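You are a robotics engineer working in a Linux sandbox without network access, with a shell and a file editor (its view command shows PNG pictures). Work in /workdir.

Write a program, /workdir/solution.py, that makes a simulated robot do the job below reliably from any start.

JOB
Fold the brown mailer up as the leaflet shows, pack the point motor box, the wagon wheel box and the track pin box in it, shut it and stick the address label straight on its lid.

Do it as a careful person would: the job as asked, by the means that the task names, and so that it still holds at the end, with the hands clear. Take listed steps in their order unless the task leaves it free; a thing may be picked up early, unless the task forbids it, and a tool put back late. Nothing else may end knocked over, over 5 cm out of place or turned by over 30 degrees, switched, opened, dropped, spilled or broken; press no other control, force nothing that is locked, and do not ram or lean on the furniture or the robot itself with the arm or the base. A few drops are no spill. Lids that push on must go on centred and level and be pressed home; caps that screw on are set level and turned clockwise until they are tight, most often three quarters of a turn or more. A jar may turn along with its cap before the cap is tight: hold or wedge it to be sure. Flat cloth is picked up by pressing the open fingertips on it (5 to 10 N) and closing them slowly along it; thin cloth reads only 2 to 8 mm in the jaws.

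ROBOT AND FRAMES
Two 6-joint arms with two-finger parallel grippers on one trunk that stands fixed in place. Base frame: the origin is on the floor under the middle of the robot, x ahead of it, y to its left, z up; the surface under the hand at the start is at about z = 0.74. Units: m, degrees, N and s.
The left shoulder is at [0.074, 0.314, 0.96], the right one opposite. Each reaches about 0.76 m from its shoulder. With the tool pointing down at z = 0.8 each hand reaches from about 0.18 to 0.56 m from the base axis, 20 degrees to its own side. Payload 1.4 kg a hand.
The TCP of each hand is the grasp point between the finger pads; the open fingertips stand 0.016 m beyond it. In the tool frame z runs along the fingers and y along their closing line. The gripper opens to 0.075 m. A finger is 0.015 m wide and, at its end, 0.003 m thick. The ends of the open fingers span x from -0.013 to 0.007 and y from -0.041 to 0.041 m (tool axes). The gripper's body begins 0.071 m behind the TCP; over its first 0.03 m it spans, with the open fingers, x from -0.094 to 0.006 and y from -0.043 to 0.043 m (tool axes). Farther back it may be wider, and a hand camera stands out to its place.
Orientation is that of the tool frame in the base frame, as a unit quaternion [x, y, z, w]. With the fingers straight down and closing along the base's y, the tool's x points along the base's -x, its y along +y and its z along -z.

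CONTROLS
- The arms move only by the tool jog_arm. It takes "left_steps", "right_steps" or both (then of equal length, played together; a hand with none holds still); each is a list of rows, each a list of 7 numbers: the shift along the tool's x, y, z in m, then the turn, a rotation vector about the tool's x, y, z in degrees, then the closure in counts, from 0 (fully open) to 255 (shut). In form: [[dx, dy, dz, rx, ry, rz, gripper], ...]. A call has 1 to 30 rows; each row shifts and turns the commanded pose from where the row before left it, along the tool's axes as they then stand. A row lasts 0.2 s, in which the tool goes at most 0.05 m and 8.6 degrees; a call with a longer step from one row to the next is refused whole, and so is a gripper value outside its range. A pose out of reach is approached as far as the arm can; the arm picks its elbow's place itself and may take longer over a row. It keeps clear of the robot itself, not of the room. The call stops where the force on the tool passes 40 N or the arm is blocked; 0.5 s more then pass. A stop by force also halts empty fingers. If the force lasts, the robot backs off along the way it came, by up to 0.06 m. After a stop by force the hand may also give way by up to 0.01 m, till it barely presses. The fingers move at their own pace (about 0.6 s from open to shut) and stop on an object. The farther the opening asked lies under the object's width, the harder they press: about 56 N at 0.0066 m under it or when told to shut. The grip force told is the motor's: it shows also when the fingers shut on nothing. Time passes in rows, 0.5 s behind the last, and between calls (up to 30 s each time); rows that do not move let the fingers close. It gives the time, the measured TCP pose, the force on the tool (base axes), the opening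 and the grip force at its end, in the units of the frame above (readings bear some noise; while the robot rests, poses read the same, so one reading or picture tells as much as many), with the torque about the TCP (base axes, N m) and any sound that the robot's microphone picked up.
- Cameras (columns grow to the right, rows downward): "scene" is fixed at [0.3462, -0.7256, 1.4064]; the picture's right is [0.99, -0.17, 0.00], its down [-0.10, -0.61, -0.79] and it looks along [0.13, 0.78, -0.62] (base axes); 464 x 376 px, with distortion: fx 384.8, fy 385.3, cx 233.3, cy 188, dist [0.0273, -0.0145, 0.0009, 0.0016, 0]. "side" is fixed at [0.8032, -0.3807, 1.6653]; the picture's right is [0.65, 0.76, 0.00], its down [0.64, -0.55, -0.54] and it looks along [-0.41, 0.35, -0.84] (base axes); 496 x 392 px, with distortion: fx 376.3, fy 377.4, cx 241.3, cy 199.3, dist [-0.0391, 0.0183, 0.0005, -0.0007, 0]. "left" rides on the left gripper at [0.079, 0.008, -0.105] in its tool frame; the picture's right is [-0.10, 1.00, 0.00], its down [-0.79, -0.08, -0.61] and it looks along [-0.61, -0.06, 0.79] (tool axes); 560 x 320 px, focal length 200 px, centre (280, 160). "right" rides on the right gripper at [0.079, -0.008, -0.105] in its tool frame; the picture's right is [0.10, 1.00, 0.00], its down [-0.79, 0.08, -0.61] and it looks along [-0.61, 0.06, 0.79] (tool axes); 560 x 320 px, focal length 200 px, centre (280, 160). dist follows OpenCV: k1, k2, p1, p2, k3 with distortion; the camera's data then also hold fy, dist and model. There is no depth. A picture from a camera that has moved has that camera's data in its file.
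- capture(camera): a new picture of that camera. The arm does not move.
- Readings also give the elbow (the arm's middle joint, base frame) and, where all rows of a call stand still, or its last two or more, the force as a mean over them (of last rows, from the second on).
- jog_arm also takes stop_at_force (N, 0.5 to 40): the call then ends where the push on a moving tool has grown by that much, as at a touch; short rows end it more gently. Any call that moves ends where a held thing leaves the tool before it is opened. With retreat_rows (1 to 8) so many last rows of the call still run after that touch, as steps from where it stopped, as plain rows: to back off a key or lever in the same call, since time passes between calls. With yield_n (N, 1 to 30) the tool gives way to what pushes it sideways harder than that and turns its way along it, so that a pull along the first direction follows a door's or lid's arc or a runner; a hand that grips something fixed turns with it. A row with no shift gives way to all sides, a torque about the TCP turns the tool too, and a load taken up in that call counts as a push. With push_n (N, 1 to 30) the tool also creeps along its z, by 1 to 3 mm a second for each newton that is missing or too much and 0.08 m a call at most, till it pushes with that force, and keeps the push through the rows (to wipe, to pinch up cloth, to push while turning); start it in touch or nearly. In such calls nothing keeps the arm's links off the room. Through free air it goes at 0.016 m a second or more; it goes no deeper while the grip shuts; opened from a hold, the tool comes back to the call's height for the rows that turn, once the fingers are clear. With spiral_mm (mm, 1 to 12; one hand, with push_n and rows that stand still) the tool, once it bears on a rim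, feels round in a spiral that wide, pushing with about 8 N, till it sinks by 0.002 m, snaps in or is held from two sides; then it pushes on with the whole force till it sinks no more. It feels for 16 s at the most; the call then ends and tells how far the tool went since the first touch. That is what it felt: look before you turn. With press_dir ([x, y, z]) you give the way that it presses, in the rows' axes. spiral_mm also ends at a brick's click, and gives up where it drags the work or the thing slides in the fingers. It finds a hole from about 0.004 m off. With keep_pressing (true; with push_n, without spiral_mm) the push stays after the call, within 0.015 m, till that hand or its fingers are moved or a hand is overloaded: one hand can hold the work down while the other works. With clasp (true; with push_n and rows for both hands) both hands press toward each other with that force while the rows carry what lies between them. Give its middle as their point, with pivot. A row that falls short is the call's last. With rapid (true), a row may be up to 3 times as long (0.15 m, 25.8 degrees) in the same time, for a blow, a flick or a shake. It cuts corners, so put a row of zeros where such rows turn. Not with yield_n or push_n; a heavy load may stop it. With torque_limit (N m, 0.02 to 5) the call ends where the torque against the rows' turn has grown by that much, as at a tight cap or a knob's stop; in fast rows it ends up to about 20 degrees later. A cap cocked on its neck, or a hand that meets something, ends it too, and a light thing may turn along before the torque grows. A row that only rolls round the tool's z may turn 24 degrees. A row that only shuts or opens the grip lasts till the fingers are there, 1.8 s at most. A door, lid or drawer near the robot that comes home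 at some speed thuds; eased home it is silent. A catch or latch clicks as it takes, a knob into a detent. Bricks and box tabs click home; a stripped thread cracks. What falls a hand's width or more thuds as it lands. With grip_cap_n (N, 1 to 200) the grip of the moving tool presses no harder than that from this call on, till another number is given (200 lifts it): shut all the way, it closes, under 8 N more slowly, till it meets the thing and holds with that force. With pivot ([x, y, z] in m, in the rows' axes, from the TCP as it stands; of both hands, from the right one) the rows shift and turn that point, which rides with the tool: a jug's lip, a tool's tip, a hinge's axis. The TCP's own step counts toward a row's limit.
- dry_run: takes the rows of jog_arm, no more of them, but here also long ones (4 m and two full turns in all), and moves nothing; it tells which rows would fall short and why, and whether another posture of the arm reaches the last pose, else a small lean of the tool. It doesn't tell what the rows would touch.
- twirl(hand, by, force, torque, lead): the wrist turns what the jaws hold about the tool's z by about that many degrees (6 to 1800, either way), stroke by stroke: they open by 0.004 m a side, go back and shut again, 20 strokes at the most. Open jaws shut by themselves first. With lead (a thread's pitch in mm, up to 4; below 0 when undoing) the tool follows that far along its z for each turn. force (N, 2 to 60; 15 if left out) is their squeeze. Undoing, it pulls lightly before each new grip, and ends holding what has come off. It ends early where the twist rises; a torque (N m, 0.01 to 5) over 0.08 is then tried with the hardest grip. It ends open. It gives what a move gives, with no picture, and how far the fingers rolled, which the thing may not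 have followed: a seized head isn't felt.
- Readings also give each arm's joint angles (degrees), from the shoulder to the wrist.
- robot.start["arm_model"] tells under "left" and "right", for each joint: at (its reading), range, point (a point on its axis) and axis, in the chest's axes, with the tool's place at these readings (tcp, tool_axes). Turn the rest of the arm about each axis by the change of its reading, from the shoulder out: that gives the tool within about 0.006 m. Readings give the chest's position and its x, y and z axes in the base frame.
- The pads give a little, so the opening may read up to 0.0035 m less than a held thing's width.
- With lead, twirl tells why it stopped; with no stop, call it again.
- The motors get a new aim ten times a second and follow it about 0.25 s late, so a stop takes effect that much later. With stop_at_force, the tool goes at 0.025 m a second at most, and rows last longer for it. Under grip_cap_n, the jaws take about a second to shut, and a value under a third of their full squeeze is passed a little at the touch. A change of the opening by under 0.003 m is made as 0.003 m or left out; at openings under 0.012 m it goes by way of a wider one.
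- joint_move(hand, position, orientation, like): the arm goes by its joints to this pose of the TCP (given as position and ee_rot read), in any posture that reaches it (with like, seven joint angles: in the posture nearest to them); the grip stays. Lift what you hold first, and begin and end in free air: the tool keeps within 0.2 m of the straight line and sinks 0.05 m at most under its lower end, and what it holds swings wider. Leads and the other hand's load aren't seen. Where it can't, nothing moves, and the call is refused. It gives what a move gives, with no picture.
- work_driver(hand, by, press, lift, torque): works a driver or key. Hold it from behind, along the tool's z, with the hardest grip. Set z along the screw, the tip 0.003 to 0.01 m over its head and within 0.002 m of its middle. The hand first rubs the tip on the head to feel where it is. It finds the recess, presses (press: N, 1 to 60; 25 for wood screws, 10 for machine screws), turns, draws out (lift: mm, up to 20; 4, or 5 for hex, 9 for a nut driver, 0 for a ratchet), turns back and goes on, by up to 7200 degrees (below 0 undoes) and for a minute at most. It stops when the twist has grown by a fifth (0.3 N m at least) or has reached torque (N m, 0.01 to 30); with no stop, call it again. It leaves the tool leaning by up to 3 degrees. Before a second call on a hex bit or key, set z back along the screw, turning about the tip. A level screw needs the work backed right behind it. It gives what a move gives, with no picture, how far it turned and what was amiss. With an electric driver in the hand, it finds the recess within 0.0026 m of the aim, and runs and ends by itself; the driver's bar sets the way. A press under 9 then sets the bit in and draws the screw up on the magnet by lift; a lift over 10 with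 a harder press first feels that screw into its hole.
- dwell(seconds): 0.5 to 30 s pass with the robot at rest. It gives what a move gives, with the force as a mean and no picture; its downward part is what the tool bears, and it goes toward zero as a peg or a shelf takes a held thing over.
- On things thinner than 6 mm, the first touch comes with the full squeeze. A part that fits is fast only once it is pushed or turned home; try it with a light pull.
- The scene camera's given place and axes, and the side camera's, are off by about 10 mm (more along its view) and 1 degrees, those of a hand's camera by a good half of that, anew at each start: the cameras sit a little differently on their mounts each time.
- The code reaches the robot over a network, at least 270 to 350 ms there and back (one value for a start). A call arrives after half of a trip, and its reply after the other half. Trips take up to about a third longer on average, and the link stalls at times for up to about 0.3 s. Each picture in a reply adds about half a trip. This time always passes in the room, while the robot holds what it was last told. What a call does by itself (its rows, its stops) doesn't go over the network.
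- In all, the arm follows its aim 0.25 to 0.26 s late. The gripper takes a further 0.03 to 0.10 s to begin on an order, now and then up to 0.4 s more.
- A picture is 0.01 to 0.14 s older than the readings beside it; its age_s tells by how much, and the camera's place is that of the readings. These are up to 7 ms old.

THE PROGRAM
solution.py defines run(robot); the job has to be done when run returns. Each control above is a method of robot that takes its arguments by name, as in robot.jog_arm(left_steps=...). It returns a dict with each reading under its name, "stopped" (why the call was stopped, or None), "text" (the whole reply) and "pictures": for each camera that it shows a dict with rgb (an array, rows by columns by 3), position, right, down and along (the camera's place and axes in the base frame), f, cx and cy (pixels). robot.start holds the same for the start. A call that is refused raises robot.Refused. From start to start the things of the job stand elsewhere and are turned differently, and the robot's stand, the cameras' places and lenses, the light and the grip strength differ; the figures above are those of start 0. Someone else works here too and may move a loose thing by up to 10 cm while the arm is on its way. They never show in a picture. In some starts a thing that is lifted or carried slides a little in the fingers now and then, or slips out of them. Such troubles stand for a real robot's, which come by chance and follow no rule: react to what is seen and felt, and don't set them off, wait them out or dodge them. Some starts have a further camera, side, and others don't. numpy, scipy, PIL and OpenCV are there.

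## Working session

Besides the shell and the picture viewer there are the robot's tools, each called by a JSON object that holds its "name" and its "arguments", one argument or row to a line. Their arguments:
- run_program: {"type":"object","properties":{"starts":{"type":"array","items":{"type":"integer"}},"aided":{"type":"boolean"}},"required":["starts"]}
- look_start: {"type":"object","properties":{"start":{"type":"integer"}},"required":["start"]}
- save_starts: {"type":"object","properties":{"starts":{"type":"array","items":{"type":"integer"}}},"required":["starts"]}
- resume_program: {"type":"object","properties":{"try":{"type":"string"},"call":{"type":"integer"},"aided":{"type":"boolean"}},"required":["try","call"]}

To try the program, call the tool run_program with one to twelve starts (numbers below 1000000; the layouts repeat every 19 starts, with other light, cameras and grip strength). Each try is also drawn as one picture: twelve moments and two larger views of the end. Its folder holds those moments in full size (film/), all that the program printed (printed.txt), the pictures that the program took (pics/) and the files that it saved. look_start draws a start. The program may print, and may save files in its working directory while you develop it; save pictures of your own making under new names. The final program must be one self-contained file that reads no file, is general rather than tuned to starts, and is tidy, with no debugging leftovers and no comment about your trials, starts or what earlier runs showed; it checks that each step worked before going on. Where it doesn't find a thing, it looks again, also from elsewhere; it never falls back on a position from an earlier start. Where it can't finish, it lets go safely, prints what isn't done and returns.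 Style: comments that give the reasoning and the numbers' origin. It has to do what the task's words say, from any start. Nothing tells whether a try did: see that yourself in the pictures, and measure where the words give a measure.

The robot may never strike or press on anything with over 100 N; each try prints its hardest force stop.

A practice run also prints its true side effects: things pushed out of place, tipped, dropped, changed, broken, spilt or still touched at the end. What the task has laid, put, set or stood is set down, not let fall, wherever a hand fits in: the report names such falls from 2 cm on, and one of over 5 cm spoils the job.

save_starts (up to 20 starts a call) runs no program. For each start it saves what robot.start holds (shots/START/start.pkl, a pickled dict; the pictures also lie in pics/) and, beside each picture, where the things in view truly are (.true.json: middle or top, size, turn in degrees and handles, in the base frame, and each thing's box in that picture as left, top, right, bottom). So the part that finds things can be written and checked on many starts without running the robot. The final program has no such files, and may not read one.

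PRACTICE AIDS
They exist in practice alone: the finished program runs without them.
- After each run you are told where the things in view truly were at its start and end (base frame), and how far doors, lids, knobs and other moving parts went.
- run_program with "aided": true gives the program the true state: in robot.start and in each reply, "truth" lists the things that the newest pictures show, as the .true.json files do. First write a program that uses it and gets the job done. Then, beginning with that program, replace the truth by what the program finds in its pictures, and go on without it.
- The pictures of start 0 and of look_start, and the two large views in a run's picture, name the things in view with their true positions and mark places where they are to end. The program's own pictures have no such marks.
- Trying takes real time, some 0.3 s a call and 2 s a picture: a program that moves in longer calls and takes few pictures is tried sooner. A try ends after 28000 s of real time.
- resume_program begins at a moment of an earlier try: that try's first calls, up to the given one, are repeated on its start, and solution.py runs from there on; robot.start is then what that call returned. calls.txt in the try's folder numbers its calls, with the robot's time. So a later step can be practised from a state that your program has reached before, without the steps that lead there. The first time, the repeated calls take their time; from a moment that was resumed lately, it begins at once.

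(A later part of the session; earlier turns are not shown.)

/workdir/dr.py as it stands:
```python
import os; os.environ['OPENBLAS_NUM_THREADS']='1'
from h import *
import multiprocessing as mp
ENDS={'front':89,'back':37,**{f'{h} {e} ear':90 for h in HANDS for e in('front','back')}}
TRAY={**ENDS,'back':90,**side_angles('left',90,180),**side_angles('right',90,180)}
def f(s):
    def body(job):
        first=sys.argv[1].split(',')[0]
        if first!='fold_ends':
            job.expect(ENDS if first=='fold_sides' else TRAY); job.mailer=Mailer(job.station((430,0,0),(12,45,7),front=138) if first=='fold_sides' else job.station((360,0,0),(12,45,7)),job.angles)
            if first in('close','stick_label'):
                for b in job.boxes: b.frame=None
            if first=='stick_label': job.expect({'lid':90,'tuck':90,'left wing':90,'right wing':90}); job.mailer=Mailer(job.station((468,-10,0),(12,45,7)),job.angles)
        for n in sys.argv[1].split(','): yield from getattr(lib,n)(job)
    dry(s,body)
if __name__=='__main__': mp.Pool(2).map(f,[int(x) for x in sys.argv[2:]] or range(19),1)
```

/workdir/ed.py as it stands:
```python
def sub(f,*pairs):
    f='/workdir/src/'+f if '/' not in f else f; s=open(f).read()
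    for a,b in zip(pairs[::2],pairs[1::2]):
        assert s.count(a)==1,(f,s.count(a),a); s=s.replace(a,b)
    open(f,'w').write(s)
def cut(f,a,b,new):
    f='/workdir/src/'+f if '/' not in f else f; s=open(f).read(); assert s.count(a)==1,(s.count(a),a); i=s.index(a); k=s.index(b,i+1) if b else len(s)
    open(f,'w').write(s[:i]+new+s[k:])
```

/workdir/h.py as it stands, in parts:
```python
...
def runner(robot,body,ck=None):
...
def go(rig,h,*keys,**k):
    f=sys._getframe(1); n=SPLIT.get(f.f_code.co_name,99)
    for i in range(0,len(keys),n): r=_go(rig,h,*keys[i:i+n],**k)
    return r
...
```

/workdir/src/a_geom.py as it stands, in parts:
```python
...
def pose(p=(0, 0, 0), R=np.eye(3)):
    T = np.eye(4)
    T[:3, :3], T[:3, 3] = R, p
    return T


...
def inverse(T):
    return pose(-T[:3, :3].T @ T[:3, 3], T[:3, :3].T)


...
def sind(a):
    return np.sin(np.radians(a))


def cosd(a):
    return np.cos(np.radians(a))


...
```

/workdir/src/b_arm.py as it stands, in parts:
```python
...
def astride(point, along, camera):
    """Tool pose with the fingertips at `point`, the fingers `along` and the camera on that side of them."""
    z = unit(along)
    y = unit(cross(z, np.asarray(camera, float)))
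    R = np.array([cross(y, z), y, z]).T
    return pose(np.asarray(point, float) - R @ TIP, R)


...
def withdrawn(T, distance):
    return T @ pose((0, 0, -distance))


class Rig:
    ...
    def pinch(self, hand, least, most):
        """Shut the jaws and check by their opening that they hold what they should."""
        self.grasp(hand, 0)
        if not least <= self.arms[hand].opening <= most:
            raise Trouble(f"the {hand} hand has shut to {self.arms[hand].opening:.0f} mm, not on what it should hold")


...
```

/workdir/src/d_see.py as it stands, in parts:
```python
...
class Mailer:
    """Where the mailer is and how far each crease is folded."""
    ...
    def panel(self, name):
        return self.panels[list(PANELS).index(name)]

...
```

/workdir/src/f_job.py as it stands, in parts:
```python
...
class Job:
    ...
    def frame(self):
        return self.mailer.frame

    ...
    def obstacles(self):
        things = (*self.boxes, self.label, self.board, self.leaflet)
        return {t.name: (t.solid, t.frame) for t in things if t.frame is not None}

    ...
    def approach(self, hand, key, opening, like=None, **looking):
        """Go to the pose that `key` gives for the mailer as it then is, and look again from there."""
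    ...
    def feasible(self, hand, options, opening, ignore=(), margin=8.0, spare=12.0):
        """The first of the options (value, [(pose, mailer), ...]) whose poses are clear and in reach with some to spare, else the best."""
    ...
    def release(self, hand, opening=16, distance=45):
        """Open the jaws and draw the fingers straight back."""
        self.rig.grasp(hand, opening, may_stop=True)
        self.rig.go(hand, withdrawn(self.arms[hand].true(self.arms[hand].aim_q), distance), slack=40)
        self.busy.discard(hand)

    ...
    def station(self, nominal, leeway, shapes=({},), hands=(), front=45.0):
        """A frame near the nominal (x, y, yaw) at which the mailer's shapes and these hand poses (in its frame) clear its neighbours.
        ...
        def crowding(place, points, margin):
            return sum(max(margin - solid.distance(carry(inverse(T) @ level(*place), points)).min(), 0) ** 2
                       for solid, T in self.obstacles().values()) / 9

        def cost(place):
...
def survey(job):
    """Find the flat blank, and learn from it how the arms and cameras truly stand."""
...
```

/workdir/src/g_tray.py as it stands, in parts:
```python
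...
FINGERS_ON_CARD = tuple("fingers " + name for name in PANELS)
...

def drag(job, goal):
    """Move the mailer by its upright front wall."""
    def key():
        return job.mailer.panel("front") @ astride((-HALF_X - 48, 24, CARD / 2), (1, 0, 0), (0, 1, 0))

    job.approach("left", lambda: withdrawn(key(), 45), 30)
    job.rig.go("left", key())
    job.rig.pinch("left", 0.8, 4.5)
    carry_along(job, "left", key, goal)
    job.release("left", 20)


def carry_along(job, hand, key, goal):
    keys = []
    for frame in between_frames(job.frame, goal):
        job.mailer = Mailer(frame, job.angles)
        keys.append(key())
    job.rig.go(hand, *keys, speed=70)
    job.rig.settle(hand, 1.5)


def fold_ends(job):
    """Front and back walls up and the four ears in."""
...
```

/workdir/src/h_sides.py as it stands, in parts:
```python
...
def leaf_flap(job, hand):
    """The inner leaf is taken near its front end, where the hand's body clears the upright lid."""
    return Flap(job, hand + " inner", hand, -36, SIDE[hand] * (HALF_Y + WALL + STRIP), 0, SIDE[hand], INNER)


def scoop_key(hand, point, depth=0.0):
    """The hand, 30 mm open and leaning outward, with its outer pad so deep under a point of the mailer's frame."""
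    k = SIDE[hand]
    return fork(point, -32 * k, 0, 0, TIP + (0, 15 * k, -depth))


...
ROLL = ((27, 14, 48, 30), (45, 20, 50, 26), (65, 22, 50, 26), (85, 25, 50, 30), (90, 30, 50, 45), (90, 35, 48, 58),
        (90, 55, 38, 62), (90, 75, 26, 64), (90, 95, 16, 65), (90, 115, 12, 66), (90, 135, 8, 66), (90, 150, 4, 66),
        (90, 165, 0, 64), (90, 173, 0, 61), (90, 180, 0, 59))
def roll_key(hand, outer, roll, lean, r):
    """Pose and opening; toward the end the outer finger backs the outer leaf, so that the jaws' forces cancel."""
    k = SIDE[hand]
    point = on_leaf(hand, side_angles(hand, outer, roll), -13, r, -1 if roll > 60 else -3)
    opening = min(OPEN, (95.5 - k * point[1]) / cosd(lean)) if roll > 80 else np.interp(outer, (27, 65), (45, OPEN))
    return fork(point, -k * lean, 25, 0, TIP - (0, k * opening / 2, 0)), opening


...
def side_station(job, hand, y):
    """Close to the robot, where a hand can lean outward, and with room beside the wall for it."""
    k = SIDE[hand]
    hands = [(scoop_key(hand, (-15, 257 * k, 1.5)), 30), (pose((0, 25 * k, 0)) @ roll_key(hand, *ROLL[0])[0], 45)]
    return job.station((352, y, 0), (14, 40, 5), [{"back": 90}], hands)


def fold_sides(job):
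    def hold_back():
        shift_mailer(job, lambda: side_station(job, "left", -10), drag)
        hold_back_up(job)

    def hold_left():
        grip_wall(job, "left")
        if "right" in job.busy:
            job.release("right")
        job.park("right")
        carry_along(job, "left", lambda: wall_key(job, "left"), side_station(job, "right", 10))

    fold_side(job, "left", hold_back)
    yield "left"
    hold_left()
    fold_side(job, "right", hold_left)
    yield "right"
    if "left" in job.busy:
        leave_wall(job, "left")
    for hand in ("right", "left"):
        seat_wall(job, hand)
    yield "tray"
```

```bash
cd /workdir; cat src/d_see.py src/d2_things.py
```

```text
# ---------------------------------------------------------------- seeing the mailer

def covers(name, points, slack=0.3):
    """Which of these flat points lie on a panel."""
    outline = PANELS[name][3]
    sides = unit(np.roll(outline, -1, 0) - outline) @ [[0, -1], [1, 0]]
    return (sides @ points.T - (outline * sides).sum(1)[:, None]).max(0) < slack


def rim_points(spacing=5.0):
    """Points along every panel's outline: panel number, flat position, outward normal, and if it is a cut."""
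    rows = []
    for k, (name, (parent, _, _, outline)) in enumerate(PANELS.items()):
        joined = [n for n in PANELS if n == parent or PANELS[n][0] == name]
        for a, b in zip(outline, np.roll(outline, -1, 0)):
            length = np.linalg.norm(b - a) - 4      # corners are left out: they blur
            count, along = int(np.ceil(length / spacing)), unit(b - a)
            for i in range(count if length > 1 else 0):
                at, out = a + along * (2 + (i + 0.5) * length / count), np.array([along[1], -along[0]])
                if at[0] > -128 or abs(at[1]) > 13:     # not the front wall's thumb notch
                    rows.append((k, *at, 0, *out, 0, not any(covers(n, (at + out)[None])[0] for n in joined)))
    rows = np.array(rows)
    return rows[:, 0].astype(int), rows[:, 1:4], rows[:, 4:7], rows[:, 7] > 0


RIM_PANEL, RIM_AT, RIM_OUT, RIM_CUT = rim_points()


def hangs_on(panel, crease):
    return panel == crease or panel is not None and hangs_on(PANELS[panel][0], crease)


MOVED_BY = np.array([[hangs_on(p, c) for c in CREASES] for p in PANELS], float)
WHOLE = np.ones(len(PANELS), bool)


class Mailer:
    """Where the mailer is and how far each crease is folded."""

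    def __init__(self, frame, angles=None):
        self.frame, self.angles = frame, {**dict.fromkeys(CREASES, 0.0), **(angles or {})}
        self.panels = np.array([frame @ T for T in unfold(self.angles).values()])

    def folded(self, angles):
        return Mailer(self.frame, {**self.angles, **angles})

    def panel(self, name):
        return self.panels[list(PANELS).index(name)]

    def hits(self, eye, points):
        """How far along each ray from the eye through a point it meets each panel: 1 at the point, inf never."""
        out = np.full((len(PANELS), len(points)), np.inf)
        for k, (T, name) in enumerate(zip(self.panels, PANELS)):
            e, ray = carry(inverse(T), eye), (points - eye) @ T[:3, :3]
            for z in (0.3, CARD - 0.3):
                t = (z - e[2]) / np.where(abs(ray[:, 2]) < 1e-9, 1e-9, ray[:, 2])
                out[k] = np.minimum(out[k], np.where(covers(name, e[:2] + t[:, None] * ray[:, :2]) & (t > 0), t, np.inf))
        return out.T

    def outline_in(self, view, panels):
        """These panels' rim points in sight: index, place, pixel, steps out and along, the cut's width, and the way to card behind."""
        rim = np.flatnonzero(panels[RIM_PANEL])
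        T = self.panels[RIM_PANEL[rim]]
        R, eye = T[:, :3, :3], view.pose[:3, 3]
        low = np.einsum("nij,nj->ni", R, RIM_AT[rim]) + T[:, :3, 3]
        out, up = np.einsum("nij,nj->ni", R, RIM_OUT[rim]), R[:, :, 2]
        # Of a cut's two lines the outline is the far one where the cut faces the camera.
        above, facing = ((eye - low) * up).sum(1) > CARD / 2, ((eye - low) * out).sum(1) > 0
        X = low + up * CARD * (above != facing)[:, None]
        uv = view.pixels(X)
        along = view.pixels(X + np.cross(up, out)) - uv
        normal = unit(along) @ [[0, -1], [1, 0]]
        normal *= np.sign(((view.pixels(X + out) - uv) * normal).sum(1))[:, None]
        band = abs(((view.pixels(low + up * CARD) - view.pixels(low)) * normal).sum(1)) * facing * RIM_CUT[rim]
        scale = view.depth(X) / view.f[0]       # mm a pixel
        index = np.flatnonzero((view.depth(X) > 25) & view.shows(uv) & (np.linalg.norm(along, axis=1) * scale > 0.25))
        at, side = X[index], (normal[index] @ view.pose[:3, :2].T) * scale[index, None]
        inner, outer = np.split(self.hits(eye, np.r_[at - 0.5 * side, at + 3.5 * side]), 2)
        inner[np.arange(len(at)), RIM_PANEL[rim[index]]] = np.inf
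        distance = np.linalg.norm(at - eye, axis=1)
        clear = (1 - inner.min(1)) * distance < 3.5
        beyond = np.minimum(outer.min(1), 1e6) - 1
        height = (((at + 3.5 * side - eye) * (1 + beyond[:, None]) + eye - low[index]) * up[index]).sum(1)
        beyond = np.where(abs(height - CARD / 2) < 5, 0, beyond * distance)     # card in the same plane makes no edge
        beyond, index = beyond[clear], index[clear]
        band[band < 1.6] = 0        # a narrower cut drowns in the picture's blur
        X = np.where(band[:, None] > 0, low + up * CARD / 2, X)[index]
        return rim[index], X, view.pixels(X), normal[index], along[index], band[index], beyond


def peaks(score):
    """Place of each row's highest value, to a fraction of a sample, and that value."""
    k = np.clip(score.argmax(1), 1, score.shape[1] - 2)
    a, b, c = (score[np.arange(len(k)), k + i] for i in (-1, 0, 1))
    return k + np.clip(0.5 * (a - c) / np.minimum(a - 2 * b + c, -1e-6), -1, 1), b


def card_edges(view, mailer, reach, panels):
    """Look along the normals of the expected outline for the card's edges; says too how many were expected.

    A cut that faces the camera shows as a dark band, card before anything greyer as a step in
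    redness, and card before other card as a step in brightness.
    """
    outline = mailer.outline_in(view, panels)
    keep = (outline[6] > 6) | (outline[5] > 0) & (outline[6] != 0)
    index, X, uv, normal, along, band, beyond = (a[keep] for a in outline)
    if not len(index):
        return index, X, uv, normal, 0
    stride = normal * np.clip(200 / view.depth(X), 1, 3)[:, None]      # close to the lens, look at least `reach` mm far
    line = uv[:, None] + stride[:, None] * np.arange(-reach, reach + 0.01, 0.5)[:, None]

    def colour(offset, spread=(0.0,)):
        at = line + (normal * np.reshape(offset, (-1, 1)))[:, None]
        return sum(view.sample(at + s * along[:, None], view.even) for s in spread) / len(spread)

    def tint(c):
        return np.log(c[..., 0] / c[..., 2])

    flutes = (-2.8, -0.9, 0.9, 2.8)     # mm along the edge, to even out one flute
    inside, outside = colour(-band / 2 - 3), colour(band / 2 + 3)
    face, near, far = (colour(offset, flutes) for offset in (-band / 2 - 1, band / 2 - 1, band / 2 + 1))
    cut = np.sort([colour(0 * band, [s])[..., 1] for s in flutes], axis=0)[:2].mean(0)     # the hollows are dark
    # Card is about 0.46 redder than the table by this measure, whatever the light's cast.
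    is_card, on_card = tint(inside) > 0.22, tint(outside) > 0.22
    dark = np.log(np.minimum(face[..., 1], far[..., 1]) / cut) / 0.14 * (band[:, None] > 0) * (is_card | on_card)
    step = abs(np.log(near[..., 1] / far[..., 1])) / 0.12 * on_card
    redder = (near - far) @ np.float32([1, 0, -1]) / (0.025 * (near + far)[..., 1]) * (tint(inside) - tint(outside) > 0.15)
    border = np.where(beyond[:, None] > 1e4, redder, step * (beyond[:, None] > 6)) * is_card
    score = np.where(dark.max(1, keepdims=True) > 2.5, dark, np.maximum(dark, border))
    at, strength = peaks(score * view.shows(line - 3 * normal[:, None]) * view.shows(line + 3 * normal[:, None]))
    offset = 0.5 * at - reach
    ok = (strength > 1) & (abs(offset) < reach - 0.3)
    view.dbg = (np.where(band > 0, 0, np.where(beyond > 1e4, 1, 2)), offset, ok, uv, stride)
    return index[ok], X[ok], (uv + stride * offset[:, None])[ok], (stride / (stride ** 2).sum(1)[:, None])[ok], len(ok)


def fit_mailer(views, mailer, loose, creases=None, shake=None, reaches=(12, 7, 4, 2.5, 2.5), only=WHOLE):
    """Move the model until its outline lies on the card's edges in the views.

    loose: spreads of the frame's six freedoms; creases: spread of each angle that may change;
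    shake: how far each camera may be off (mm, degrees). Returns the model with its support noted.
    """
    creases = creases or {}
    columns = [CREASES.index(c) for c in creases]
    shakes = [shake or ((2.0, 0.6) if view.hand else (1.0, 0.1)) for view in views]
    spread = np.r_[loose, list(creases.values()), np.repeat(shakes, 3)] + 1e-6
    x, first, told = np.zeros(len(spread)), 6 + len(columns), [v.pose for v in views]

    def place():
        frame = pose(mailer.frame[:3, 3] + x[:3], turn(x[3:6]) @ mailer.frame[:3, :3])
        for i, (view, T) in enumerate(zip(views, told)):
            d = x[first + 6 * i:first + 6 * i + 6]
            view.pose = pose(T[:3, 3] + d[:3], turn(d[3:]) @ T[:3, :3])
        return Mailer(frame, {**mailer.angles, **{c: mailer.angles[c] + a for c, a in zip(creases, x[6:])}})

    for reach in reaches:
        model = place()
        found = [card_edges(v, model, reach, only) for v in views]
        panels = model.panels
        local = [np.einsum("nij,nj->ni", np.linalg.inv(panels)[RIM_PANEL[f[0]]], np.c_[f[1], np.ones(len(f[1]))]) for f in found]
        for _ in range(3):
            model = place()
            panels = model.panels
            rows, misses = [], []
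            for i, (view, (index, _, seen, normal, _)) in enumerate(zip(views, found)):
                X = np.einsum("nij,nj->ni", panels[RIM_PANEL[index]], local[i])[:, :3]
                uv = view.pixels(X)
                pull = np.stack([((view.pixels(X + e) - uv) * normal).sum(1) for e in np.eye(3)], -1)
                J = np.zeros((len(X), len(x)))
                J[:, :3], J[:, 3:6] = pull, np.radians(np.cross(X - model.frame[:3, 3], pull))
                for j, k in enumerate(columns):
                    _, point, axis, _ = PANELS[CREASES[k]]
                    lever = np.cross(X - carry(panels[k + 1], point), pull) @ (panels[k + 1][:3, :3] @ axis)
                    J[:, 6 + j] = np.radians(lever) * MOVED_BY[RIM_PANEL[index], k]
                J[:, first + 6 * i:first + 6 * i + 6] = -np.c_[pull, np.radians(np.cross(X - view.pose[:3, 3], pull))]
                rows.append(J)
                misses.append(((seen - uv) * normal).sum(1))
            J, miss = np.vstack(rows), np.concatenate(misses)
            width = reach / 4       # neighbouring points err alike, hence the generous 2.5 below
            weight = 1 / (1 + (miss / width) ** 2) / (2.5 * width) ** 2
            H = J.T @ (J * weight[:, None]) + np.diag(spread ** -2)
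            x += np.linalg.solve(H, J.T @ (weight * miss) - x / spread ** 2)
    model = place()
    model.cameras = [v.pose for v in views]
    for view, T in zip(views, told):
        view.pose = T
    model.information = H
    model.doubt = dict(zip(("x", "y", "z", "roll", "pitch", "yaw", *creases), np.sqrt(np.diag(np.linalg.inv(H)))))
    model.met = int((abs(miss) < 1).sum())
    expected = sum(f[4] for f in found)
    model.share, model.score = model.met / max(expected, 1), model.met - 0.35 * expected
    return model


def alike(crease, angle):
    """The two creases along a side wall's top are too close to tell apart, so they count as bent alike."""
    return dict.fromkeys((crease, crease.replace("top", "inner")), angle)


def moved_by(creases):
    return MOVED_BY[:, [CREASES.index(c) for c in creases]].any(1)


def blinded(view, mailer, panels):
    """The view with these panels' outline counted as hidden, so that no other panel can claim it."""
    view = copy(view)
    view.hidden = view.hidden.copy()
    _, _, uv, _, along, _, beyond = mailer.outline_in(view, panels)
    cv2.polylines(view.hidden, np.round(np.stack([uv - 2.5 * along, uv + 2.5 * along], 1)[beyond > 6]).astype(np.int32), False, 1, 2)
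    return view


def support(views, mailer, panels):
    """Edges found where these panels have them, less a part of those expected."""
    total = 0.0
    for view in views:
        _, X, seen, normal, expected = card_edges(view, mailer, 3, panels)
        total += (1 / (1 + (((seen - view.pixels(X)) * normal).sum(1) / 1.2) ** 2)).sum() - 0.3 * expected
    return total


def measure(views, mailer, ranges):
    """Fit the mailer's place, and the angles of the creases whose ranges are given, parents first.

    A fit that only slides downhill takes a wall's foot for its top, so each range is tried from end
    to end, once the rest of the mailer has shown exactly how the cameras stand.
    """
    views, names = [copy(view) for view in views], list(ranges)
    loose = {c: 1.5 for c in CREASES if mailer.panel(c)[2, 2] < 0.999 and c not in ranges}
    fit = fit_mailer(views, mailer, (6, 6, 0, 0, 0, 3), loose, only=~moved_by(names))
    if not ranges:
        return fit
    for view, found in zip(views, fit.cameras):
        view.pose = found
    leads = {}
    for i, name in enumerate(names):
        panels = moved_by([name]) & ~moved_by(names[i + 1:])
        angles = np.arange(ranges[name][0], ranges[name][1] + 0.1, 1 if panels.sum() > 3 or np.ptp(ranges[name]) < 30 else 2)
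        rest = [blinded(view, fit, ~moved_by(names[i:])) for view in views]
        scores = np.array([support(rest, fit.folded(alike(name, a)), panels) for a in angles])
        scores += 4 * np.exp(-((angles - mailer.angles[name]) / 8) ** 2)       # where little is seen, the expected angle wins
        best = angles[scores.argmax()]
        leads[name] = scores.max() - max([0, *scores[abs(angles - best) > 7]])
        fit = fit.folded(alike(name, best))
    fit = fit_mailer(views, fit, (1, 1, 0, 0, 0, 0.5), {**loose, **dict.fromkeys(names, 3)}, (0.7, 0.2), (4, 2.5, 2.5))
    fit.leads = leads
    return fit


# ---------------------------------------------------------------- calibration

def finger_edges(opening):
    """Points on the fingers' outline, its direction there, and the way out in the picture."""
    rows = []
    for s in (-1, 1):
        lines = [(0, 1, 8, 1), (1, 2, 12, 1)] + ([(3, 4, 8, -1)] if opening > 55 else [])
        for a, b, count, way in lines:
            for t in np.linspace(0.1, 0.85, count):
                point = FINGER[a] + (FINGER[b] - FINGER[a]) * t + (0, opening / 2, 0)
                rows.append((*point * (1, s, 1), *unit(FINGER[b] - FINGER[a]) * (1, s, 1), way * s, 0))
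        rows += [(*(FINGER[0] * (1, 0.6, 1) + (0, opening / 2, 0)) * (1, s, 1), 0, 1, 0, 0, -1)] * 2
    return np.split(np.array(rows), (3, 6), axis=1)


def finger_offset(arm, views):
    """How far the camera sits off its told place on the hand, from where it sees the dark fingers."""
    lines = []
    for view in views:
        X, along, way = finger_edges(view.opening)
        normal = unit(view.pixels(X + along, arm.lens) - view.pixels(X, arm.lens)) @ [[0, -1], [1, 0]]
        lines.append((view, X, normal * np.sign((normal * way).sum(1))[:, None]))

    def contrast(view, uv, normal):
        return view.sample(uv + 0.75 * normal)[..., 0] - view.sample(uv - 0.75 * normal)[..., 0]

    grid = np.stack(np.meshgrid(*[np.arange(-16.5, 17, 1.5)] * 3), -1).reshape(-1, 3)
    score = sum(np.tanh(contrast(v, v.pixels(X - grid[:, None], arm.lens), n) / 20).sum(1) for v, X, n in lines[:3])
    offset = grid[score.argmax()]
    for reach in (3, 2, 1.5):
        steps, rows, misses = np.arange(-reach, reach + 0.01, 0.25), [], []
        for view, X, normal in lines:
            uv, J = slopes(lambda d: view.pixels(X - d, arm.lens), offset)
            at, strength = peaks(contrast(view, uv[:, None] + normal[:, None] * steps[:, None], normal[:, None]))
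            rows.append(np.einsum("ni,nij->nj", normal, J)[strength > 15])
            misses.append((0.25 * at - reach)[strength > 15])
        J, miss = np.vstack(rows), np.concatenate(misses)
        weight = 1 / (1 + (3 * miss / reach) ** 2)
        offset = offset + np.linalg.solve(J.T @ (J * weight[:, None]) + 0.01 * np.eye(3), J.T @ (weight * miss))
    return offset


def sight(view, mailer):
    """The camera's pose in the flat blank's frame and its covariance, or None where the fit is poor."""
    told = view.pose
    for x, y in ((0, 0), (5, 0), (-5, 0), (0, 5), (0, -5)):     # the camera may point 6 degrees off
        view.pose = told @ shift((0, 0, 0, x, y, 0))
        fit = fit_mailer([view], mailer, np.zeros(6), shake=(20, 4), reaches=(22, 14, 14, 8, 4, 2.5, 2.5))
        view.pose = told
        if fit.met > 60 and fit.share > 0.62:
            return view, inverse(mailer.frame) @ fit.cameras[0], np.linalg.inv(fit.information[6:, 6:])
    return None


def calibrate(rig, sights, frame):
    """Fit the blank's place and the errors of arms and fixed cameras to all sightings of the blank."""
    fingers = {h: finger_offset(a, [s[0] for s in sights if s[0].hand == h]) for h, a in rig.arms.items()}
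    spread = np.r_[ERROR_SPREAD, ERROR_SPREAD, 50, 50, 10]
    expected = np.zeros(len(spread))
    for i, hand in enumerate(HANDS):
        expected[24 * i + 18:24 * i + 21], spread[24 * i + 18:24 * i + 21] = fingers[hand], 0.3
    mine = [s for s in sights if s[0].hand]
    weights = [rig.arms[s[0].hand].weight(s[0].q) for s in mine]
    play = np.diag(np.r_[0.8, 0.8, 0.5, 0.15, 0.15, 0.15] ** 2)     # backlash and the readings' rounding
    scales = [np.linalg.inv(np.linalg.cholesky(s[2] + play)) for s in mine]

    def misses(x):
        out = []
        for (view, seen, _), weight, scale in zip(mine, weights, scales):
            arm, e = rig.arms[view.hand], x[24 * HANDS.index(view.hand):][:24]
            out.append(scale @ gap(arm.true(view.q, e, weight) @ view.rest @ arm.mount(e), frame @ level(*x[48:], 0) @ seen))
        return np.array(out)

    x = expected.copy()
    for round_ in range(4):
        miss, J = slopes(misses, x)
        trust = np.repeat(1 / (1 + (miss ** 2).sum(1) / 20) if round_ else np.ones(len(miss)), 6)
        J = J.reshape(-1, len(x))
        x -= np.linalg.solve(J.T @ (J * trust[:, None]) + np.diag(spread ** -2),
                             J.T @ (trust * miss.ravel()) + (x - expected) / spread ** 2)
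    for i, hand in enumerate(HANDS):
        rig.arms[hand].errors = x[24 * i:24 * i + 24]
    frame = frame @ level(*x[48:], 0)
    for view, seen, _ in sights:
        if not view.hand:
            d = inverse(view.told) @ frame @ seen
            rig.fixed[view.name] = np.r_[d[:3, 3], turn_of(d)]
    rig.dbg = np.sqrt((miss ** 2).mean(1))
    return frame


# ---------------------------------------------------------------- seeing the other things

def marks(points, facing, weight):
    """Rows of a template: a point, the side that it is seen from, and whether the thing's look is expected there."""
    points = np.reshape(points, (-1, 3))
    return np.c_[points, np.broadcast_to(facing, points.shape), np.broadcast_to(weight, len(points))]


def slab_marks(length, width, height, depths, middle=0.0):
    """Template of a block whose top is at z = 0: points just inside and outside its outline, at several depths."""
    rows = []
    for out, half, span in (((1, 0, 0), length, width), ((-1, 0, 0), length, width),
                            ((0, 1, 0), width, length), ((0, -1, 0), width, length)):
        out = np.array(out, float)
        edge = out * half / 2 + np.outer(np.linspace(-0.42, 0.42, 7), np.cross(UP, out) * span) + (middle, 0, 0)
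        for d in depths:
            # The outline runs along the foot of a side that faces the camera, and along the top of the others.
            rows += [marks(edge - d * out, UP, 1), marks(edge + d * out, -out, -1),
                     marks(edge + d * out - height * UP, out, -1), marks(edge - (height - min(d, height / 2)) * UP, out, 1)]
    return np.vstack(rows)


def masked(view, mailer, panels):
    """The view with these panels of the mailer counted as hidden."""
    view = copy(view)
    view.hidden = view.hidden.copy()
    for name in panels:
        cover(view, carry(mailer.panel(name), SLABS[name].pieces[0]))
    return view


def ramp(x, width):
    return np.clip(x / width, -1, 1).astype(np.float32)


def brown(view):
    """Card is 0.46 redder than blue by the table's measure, the board 0.3; the dark and the boxes are left out."""
    return ramp(np.minimum.reduce([view.red - view.blue - 0.2, 0.6 - view.red, view.light + 1.6]), 0.12)


class Thing:
    """A thing that is found by its look; its frame lies in the middle of its top unless said otherwise."""

    def __init__(self, name, likeness, template, solid, top, region, yaws, size=None):
        self.name, self.likeness, self.template, self.solid, self.size = name, likeness, template, Solid(solid), size
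        self.top, self.region, self.yaws, self.frame = top, region, yaws, None

    def agreement(self, views, images, places, template):
        """For places (x, y, yaw, z): how much speaks for each in the views, and how much was in sight to judge by."""
        c, s = cosd(places[:, 2:3]), sind(places[:, 2:3])
        X, facing = (np.stack([c * x - s * y, s * x + c * y, z + 0 * c], -1) for x, y, z in (template.T[:3], template.T[3:6]))
        X += places[:, None, [0, 1, 3]]
        score, support = np.zeros((2, len(places)))
        for view, image in zip(views, images):
            uv = view.pixels(X)
            seen = view.shows(uv) & (view.depth(X) > 25) & (((view.pose[:3, 3] - X) * facing).sum(-1) > 0)
            seen = seen * np.minimum(view.f[0] / np.maximum(view.depth(X), 25), 1.2) ** 2     # a near view tells more
            score += (seen * view.sample(uv, image)) @ template[:, 6]
            support += seen @ abs(template[:, 6])
        return score, support

    def climb(self, views, images, place, steps, rounds):
        """Step to the best neighbouring place, with steps that halve whenever none is better."""
        moves = np.unique(np.stack(np.meshgrid(*[(-1, 0, 1)] * 4), -1).reshape(-1, 4) * steps, axis=0)
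        for _ in range(4 * rounds):
            score, support = self.agreement(views, images, place + moves, self.template)
            best = score.argmax()
            place = place + moves[best]
            if not moves[best].any():
                moves, rounds = moves / 2, rounds - 1
                if not rounds:
                    break
        return score[best], support[best], place

    def places(self, views):
        """The likeliest frames in the thing's whole region."""
        images = [self.likeness(v) for v in views]
        x0, x1, y0, y1 = self.region
        spots = block(range(x0, x1, 10), range(y0, y1, 10), [0]) @ np.eye(3, 4) + (0, 0, 0, self.top)
        if self.size:       # where nothing of the right look is near, there is no need to try
            ring = marks(block((-14, 0, 14), (-14, 0, 14), [0]), UP, 1)
            score, support = self.agreement(views, images, spots, ring)
            spots = spots[score > -0.6 * support]
        places = (spots[::1 if self.size else 3, None] + np.outer(self.yaws, (0, 0, 1, 0))).reshape(-1, 4)
        few = self.template[::1 + len(self.template) // 70]
        score = np.concatenate([[]] + [self.agreement(views, images, places[i:i + 3000], few)[0] for i in range(0, len(places), 3000)])
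        seeds = []
        for place in places[np.argsort(-score)[:400]]:
            if len(seeds) < 8 and all(np.linalg.norm(place - seed) > 22 for seed in seeds):
                seeds.append(place)
        return [level(*seed) for seed in seeds]

    def find(self, views, near=None, rise=0.0, least=0.45):
        """Look near a frame, or else all over; with `rise` the height is sought too. Says if it was seen."""
        images = [self.likeness(v) for v in views]
        tries = [self.climb(views, images, np.r_[T[:2, 3], yaw_of(T), T[2, 3]], (6, 6, 6, 0), 1)
                 for T in (self.places(views) if near is None else [near])]
        if not tries:
            return False
        score, support, place = self.climb(views, images, max(tries, key=lambda t: t[0])[2], (3, 3, 3, rise), 5)
        self.quality = score / max(support, 0.05 * abs(self.template[:, 6]).sum())
        if self.quality > least:
            self.frame = level(*place)
        return self.quality > least


def box(name, size, likeness):
    """A box has one colour, but for a white band along the right half of its top."""
    length, width, height = size
    template = slab_marks(*size, (1, 3, 7))
    template[(template[:, 5] > 0) & (template[:, 1] < 0.1 * width), 6] = 0
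    band = block(np.linspace(-0.4, 0.4, 7) * length, (-0.3 * width, -0.05 * width), [0])
    template = np.r_[template[template[:, 6] != 0], marks(band, UP, -1), marks(band * (1, -1, 1) + (0, 0.1 * width, 0), UP, 1)]
    return Thing(name, likeness, template, [block((-length / 2, length / 2), (-width / 2, width / 2), (-height, 0))],
                 TABLE + BOARD + height, (150, 830, -330, 660), range(0, 360, 20), size)


BOARD = 6.0         # thickness of the board that the boxes lie on
FEEDER = 75.0       # height of the label's feeder


def other_things():
    """The boxes, largest first, the label on its feeder, the board and the leaflet; measures are from pictures."""
    boxes = [box("point motor box", (85, 50, 17), lambda v: ramp(np.minimum(-0.1 - v.red, 0.3 - abs(v.blue)), 0.08)),
             box("wagon wheel box", (75, 45, 16), lambda v: ramp(np.minimum(-0.3 - v.blue - v.red, 0.55 - v.red), 0.2)),
             box("track pin box", (60, 40, 16), lambda v: ramp(v.red + 0.3 * v.blue - 0.4, 0.25))]
    # The white label's last 24 mm stand out over the near edge of the dark feeder.
    label = slab_marks(80, 60, 0, (0.7, 2, 6))
    label = np.r_[label[(label[:, 0] > -8) & ((label[:, 6] < 0) | (label[:, 5] > 0))],
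                  marks(block((0, 30, 60, 90), (-48, 48), [0]), UP, -3), marks(block((60, 90), (-20, 20), [0]), UP, -3)]
    label = Thing("label", lambda v: ramp(np.exp(v.light) - 0.95, 0.5), label,
                  [block((-16, 102), (-60, 60), (-FEEDER, 0)), block((-41, 0), (-31, 31), (-2, 1))],
                  TABLE + FEEDER, (230, 680, -620, -120), range(-60, 61, 10), (80, 60, 0))
    board = Thing("board", lambda v: ramp(np.maximum(v.red - v.blue - 0.15, -0.15 - v.red), 0.1), slab_marks(110, 240, BOARD, (3, 10)),
                  [block((-55, 55), (-120, 120), (-BOARD, 0))], TABLE + BOARD, (200, 780, 130, 600), range(0, 180, 10), (110, 240, BOARD))
    # The leaflet's frame is the middle of its foot; it leans at 60 degrees and has ten dark pictures in three rows.
    slope = turn((0, -60, 0))
    pictures = np.r_[block((140, 225), (-153, -52, 52, 153), [0]), block([55], (-85, 102), [0]), block([55], (-145, 80), [0])]
    paper = np.r_[block((188, 115), (-195, -98, 4, 104, 200), [0]), block((20, 55), (-190, -20, 25, 185), [0])]
    sheet = np.r_[marks(pictures @ slope.T, slope[:, 2], -1.5), marks(paper @ slope.T, slope[:, 2], 1)]
    leaflet = Thing("leaflet", lambda v: ramp(v.light - cv2.blur(v.light, (41, 41)), 0.15), sheet,
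                    [np.r_[block((0, 165), (-212, 212), [0]), block([155], (-212, 212), [268])]], TABLE, (540, 950, -250, 250), range(-30, 31, 6))
    return boxes, label, board, leaflet


def mailer_thing(mailer):
    """The mailer in its present shape as a thing to look for: it is brown all over."""
    flat = block(range(-120, 310, 16), range(-232, 240, 16), [CARD])
    points = np.vstack([carry(T, flat[covers(name, flat[:, :2])]) for name, T in unfold(mailer.angles).items()])
    return Thing("mailer", brown, marks(points, UP, 1), SLABS["floor"].pieces, TABLE, (180, 600, -250, 250), range(-45, 46, 5), (1, 1, 1))
```

```bash
cd /workdir; cat sl pv.py ed.py; cat solution.py
```

```text
#!/bin/bash
# sl RUN [n] [start] [grep -v pattern]
for d in /workdir/runs/$(printf %03d $((10#$1)))_start${3:-*}; do echo "== $(basename $d)"; grep -Ev '^ *[~^]|^  File "(/workdir/h|sol)|^    [a-z]|^Traceback|^res' $d/log.txt | grep -Ev "${4:-ZZZZ}" | uniq -f1 | sed 's/\. / /g; s/\.\]/]/g; s/  */ /g; s/\[ /[/g; s/-0\b/0/g' | cut -c1-150 | tail -${2:-30}; done
"""pv RUN_DIR n1,n2,... [camera] [cols]: first picture of that camera at or after each call"""
import sys
from h import *
ims=[]
for spec in sys.argv[1].split('+'):
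    d,ns=spec.split(':'); vs=[r[2] for r in records('runs/'+d.replace('_','_start')) if r[0]=='view']
    for n in ns.split(','):
        cam={'s':'scene','d':'side','l':'left','r':'right'}[n[-1]]; v=next(v for v in vs if v.n>=int(n[:-1]) and v.name==cam)
        im=bright(v); im=im[::-1,::-1].copy() if v.hand else im; cv2.putText(im,f'{d} {v.n}',(5,15),0,.5,(0,0,255),1); ims.append(im)
sheet(ims,int(sys.argv[2]) if len(sys.argv)>2 else 3)
def sub(f,*pairs):
    f='/workdir/src/'+f if '/' not in f else f; s=open(f).read()
    for a,b in zip(pairs[::2],pairs[1::2]):
        assert s.count(a)==1,(f,s.count(a),a); s=s.replace(a,b)
    open(f,'w').write(s)
def cut(f,a,b,new):
    f='/workdir/src/'+f if '/' not in f else f; s=open(f).read(); assert s.count(a)==1,(s.count(a),a); i=s.index(a); k=s.index(b,i+1) if b else len(s)
    open(f,'w').write(s[:i]+new+s[k:])
import os; os.environ['OPENBLAS_NUM_THREADS']='1'
import sys; sys.path.insert(0,'/workdir')
import h as H
from h import *
cv2.setNumThreads(1)
def body(job):
    H.SPY={'fold'}; H.SPLIT={'fold':2}
    flap=Flap(job, "front", 'left', -HALF_X, 30, -90, -1, 72.6); nip(job,flap,top=31)
    fold(job,flap,158,spots=[(10, -55), (25, -55), (25, -40)], opening=30, force=2.5, pitches=(10, 36))
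def run(robot): runner(robot,body,'/workdir/runs/075_start29/ck_back.pkl')
```

```bash
cd /workdir; cat > e1.py <<'EOF'
from ed import *
sub('f_job.py','''                       for solid, T in self.obstacles().values()) / 9
''','''                       for solid, T in (*self.obstacles().values(), (STAND, np.eye(4)))) / 9
''')
sub('h_sides.py','''    hands = [(scoop_key(hand, (-15, 257 * k, 1.5)), 30), (pose((0, 25 * k, 0)) @ roll_key(hand, *ROLL[0])[0], 45)]
    return job.station((352, y, 0), (14, 40, 5), [{"back": 90}], hands)
''','''    hands = [(scoop_key(hand, (-15, 257 * k, 1.5)), 30), (pose((0, 25 * k, 0)) @ roll_key(hand, *ROLL[0])[0], 45),
             (inverse(job.frame) @ leaf_flap(job, hand).key(INNER, 12, 6, 0, TIP + (0, 37 * k, 0)), 75)]
    return job.station((360, y, 0), (14, 60, 5), [{"back": 90}], hands)
''')
cut('g_tray.py','def drag(job, goal):','def carry_along','''def drag(job, goal):
    """Move the mailer by its upright front wall."""
    def grip(hand, pitch):
        k = SIDE[hand]
        return hand, lambda m: m.panel("front") @ astride((-HALF_X - 48, 24 * k, CARD / 2), (cosd(pitch), -k * sind(pitch), 0), (0, k, 0))

    hand = HANDS[int(job.frame[1, 3] + goal[1, 3] < -60)]
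    ends = (job.mailer, Mailer(goal, job.angles))
    key = job.feasible(hand, [(k, [(withdrawn(k(m), d), m) for m in ends for d in (0, 45)])
                              for _, k in (grip(hand, pitch) for pitch in (0, 15, 30, -15))], 30, FINGERS_ON_CARD)
    job.approach(hand, lambda: withdrawn(key(job.mailer), 45), 30)
    job.rig.go(hand, key(job.mailer))
    job.rig.pinch(hand, 0.8, 4.5)
    carry_along(job, hand, lambda: key(job.mailer), goal)
    job.release(hand, 20)


''')
EOF
python3 e1.py; timeout 550 python3 dr.py fold_sides 2>&1 | cut -c1-260
```

```text
1 left(360,20,-1) right(360,130,0) tray(360,130,0) | roll_side:r:right inner=-7 roll_side:l:left inner=-7 seat_wall:l:left top=2 seat_wall:r:right top=2 seat_wall:l:left outer=3 seat_wall:l:left inner=3 seat_wall:r:right outer=3 seat_wall:r:right inner=3 hold_
0 left(360,-10,0) right(360,-10,0) tray(360,-10,0) | roll_side:l:left inner=-7 roll_side:r:right inner=-7 seat_wall:l:left top=2 seat_wall:r:right top=2 seat_wall:l:left outer=3 seat_wall:l:left inner=3 seat_wall:r:right outer=3 seat_wall:r:right inner=3 hold_
2 left(360,-25,0) right(360,25,0) tray(360,25,0) | roll_side:r:right inner=-7 roll_side:l:left inner=-7 seat_wall:r:right top=2 seat_wall:l:left top=2 seat_wall:r:right outer=3 seat_wall:r:right inner=3 seat_wall:l:left outer=3 seat_wall:l:left inner=3 hold_ba
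3 left(364,-10,0) right(364,-10,0) tray(364,-10,0) | roll_side:l:left inner=-7 roll_side:r:right inner=-7 seat_wall:l:left top=2 seat_wall:r:right top=2 seat_wall:l:left outer=3 seat_wall:l:left inner=3 seat_wall:r:right outer=3 seat_wall:r:right inner=3 hold_
4 left(360,-10,0) right(360,-10,0) tray(360,-10,0) | roll_side:l:left inner=-7 roll_side:r:right inner=-7 seat_wall:l:left top=2 seat_wall:r:right top=2 seat_wall:l:left outer=3 seat_wall:l:left inner=3 seat_wall:r:right outer=3 seat_wall:r:right inner=3 hold_
5 left(360,-10,0) right(360,-10,0) tray(360,-10,0) | roll_side:l:left inner=-7 roll_side:r:right inner=-7 seat_wall:l:left top=2 seat_wall:r:right top=2 seat_wall:l:left outer=3 seat_wall:l:left inner=3 seat_wall:r:right outer=3 seat_wall:r:right inner=3 hold_
6 left(360,-70,0) right(360,40,0) tray(360,40,0) | roll_side:l:left inner=-7 roll_side:r:right inner=-7 seat_wall:r:right top=2 seat_wall:l:left top=2 seat_wall:r:right outer=3 seat_wall:r:right inner=3 seat_wall:l:left outer=3 seat_wall:l:left inner=3 hold_ba
7 left(360,20,0) right(356,145,0) tray(356,145,0) | roll_side:r:right inner=-7 roll_side:l:left inner=-7 seat_wall:l:left top=2 seat_wall:r:right top=2 seat_wall:l:left outer=3 seat_wall:l:left inner=3 seat_wall:r:right outer=3 seat_wall:r:right inner=3 hold_b
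8 left(367,-10,0) right(367,55,0) tray(367,55,0) | roll_side:r:right inner=-7 roll_side:l:left inner=-7 seat_wall:r:right top=2 seat_wall:l:left top=2 seat_wall:r:right outer=3 seat_wall:r:right inner=3 seat_wall:l:left outer=3 seat_wall:l:left inner=3 hold_ba
9 left(360,-25,-0) right(360,-25,-0) tray(360,-25,-0) | roll_side:l:left inner=-7 roll_side:r:right inner=-7 seat_wall:l:left top=2 seat_wall:r:right top=2 seat_wall:l:left outer=3 seat_wall:l:left inner=3 seat_wall:r:right outer=3 seat_wall:r:right inner=3 ho
10 left(360,-10,0) right(360,-10,0) tray(360,-10,0) | roll_side:l:left inner=-7 roll_side:r:right inner=-7 seat_wall:l:left top=2 seat_wall:r:right top=2 seat_wall:l:left outer=3 seat_wall:l:left inner=3 seat_wall:r:right outer=3 seat_wall:r:right inner=3 hold
11 left(360,-25,0) right(360,40,2) tray(360,40,2) | roll_side:l:left inner=-7 roll_side:r:right inner=-7 seat_wall:l:left top=2 seat_wall:r:right top=2 seat_wall:l:left outer=3 seat_wall:l:left inner=3 seat_wall:r:right outer=3 seat_wall:r:right inner=3 hold_b
12 left(360,-10,0) right(360,-10,0) tray(360,-10,0) | roll_side:l:left inner=-7 roll_side:r:right inner=-7 seat_wall:l:left top=2 seat_wall:r:right top=2 seat_wall:l:left outer=3 seat_wall:l:left inner=3 seat_wall:r:right outer=3 seat_wall:r:right inner=3 hold
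13 left(360,-10,0) right(360,-10,0) tray(360,-10,0) | roll_side:l:left inner=-7 roll_side:r:right inner=-7 seat_wall:l:left top=2 seat_wall:r:right top=2 seat_wall:l:left outer=3 seat_wall:l:left inner=3 seat_wall:r:right outer=3 seat_wall:r:right inner=3 hold
14 left(360,-40,0) right(360,25,0) tray(360,25,0) | roll_side:l:left inner=-7 roll_side:r:right inner=-7 seat_wall:r:right top=2 seat_wall:l:left top=2 seat_wall:r:right outer=3 seat_wall:r:right inner=3 seat_wall:l:left outer=3 seat_wall:l:left inner=3 hold_b
15 left(360,-10,0) right(360,85,1) tray(360,85,1) | roll_side:r:right inner=-7 roll_side:l:left inner=-7 seat_wall:r:right top=2 seat_wall:l:left top=2 seat_wall:r:right outer=3 seat_wall:r:right inner=3 seat_wall:l:left outer=3 seat_wall:l:left inner=3 hold_b
16 left(360,-10,0) right(360,70,1) tray(360,70,1) | roll_side:r:right inner=-7 roll_side:l:left inner=-7 seat_wall:r:right top=2 seat_wall:l:left top=2 seat_wall:r:right outer=3 seat_wall:r:right inner=3 seat_wall:l:left outer=3 seat_wall:l:left inner=3 hold_b
17 left(356,-40,1) right(356,-40,1) tray(356,-40,1) | roll_side:l:left inner=-7 roll_side:r:right inner=-7 nip:l:stand=-1 Job.approach:l:stand=-0 seat_wall:l:left top=2 seat_wall:r:right top=2 roll_side:l:stand=3 seat_wall:l:left outer=3 seat_wall:l:left inner
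18 left(360,-10,0) right(374,100,0) tray(374,100,0) | roll_side:r:right inner=-7 roll_side:l:left inner=-7 seat_wall:l:left top=2 seat_wall:r:right top=2 seat_wall:l:left outer=3 seat_wall:l:left inner=3 seat_wall:r:right outer=3 seat_wall:r:right inner=3 hold
```

```bash
cd /workdir; cat > e1.py <<'EOF'
from ed import *
sub('h_sides.py','''    yield "left"
    hold_left()
''','''    yield "left"
''')
EOF
python3 e1.py; cat > solution.py <<'EOF'
import os; os.environ['OPENBLAS_NUM_THREADS']='1'
import sys; sys.path.insert(0,'/workdir')
import h as H
from h import *
cv2.setNumThreads(1)
def body(job):
    survey(job); yield 'cal'
    yield from fold_ends(job)
    yield from fold_sides(job)
def run(robot): runner(robot,body)
EOF
```

```text
(no output)
```

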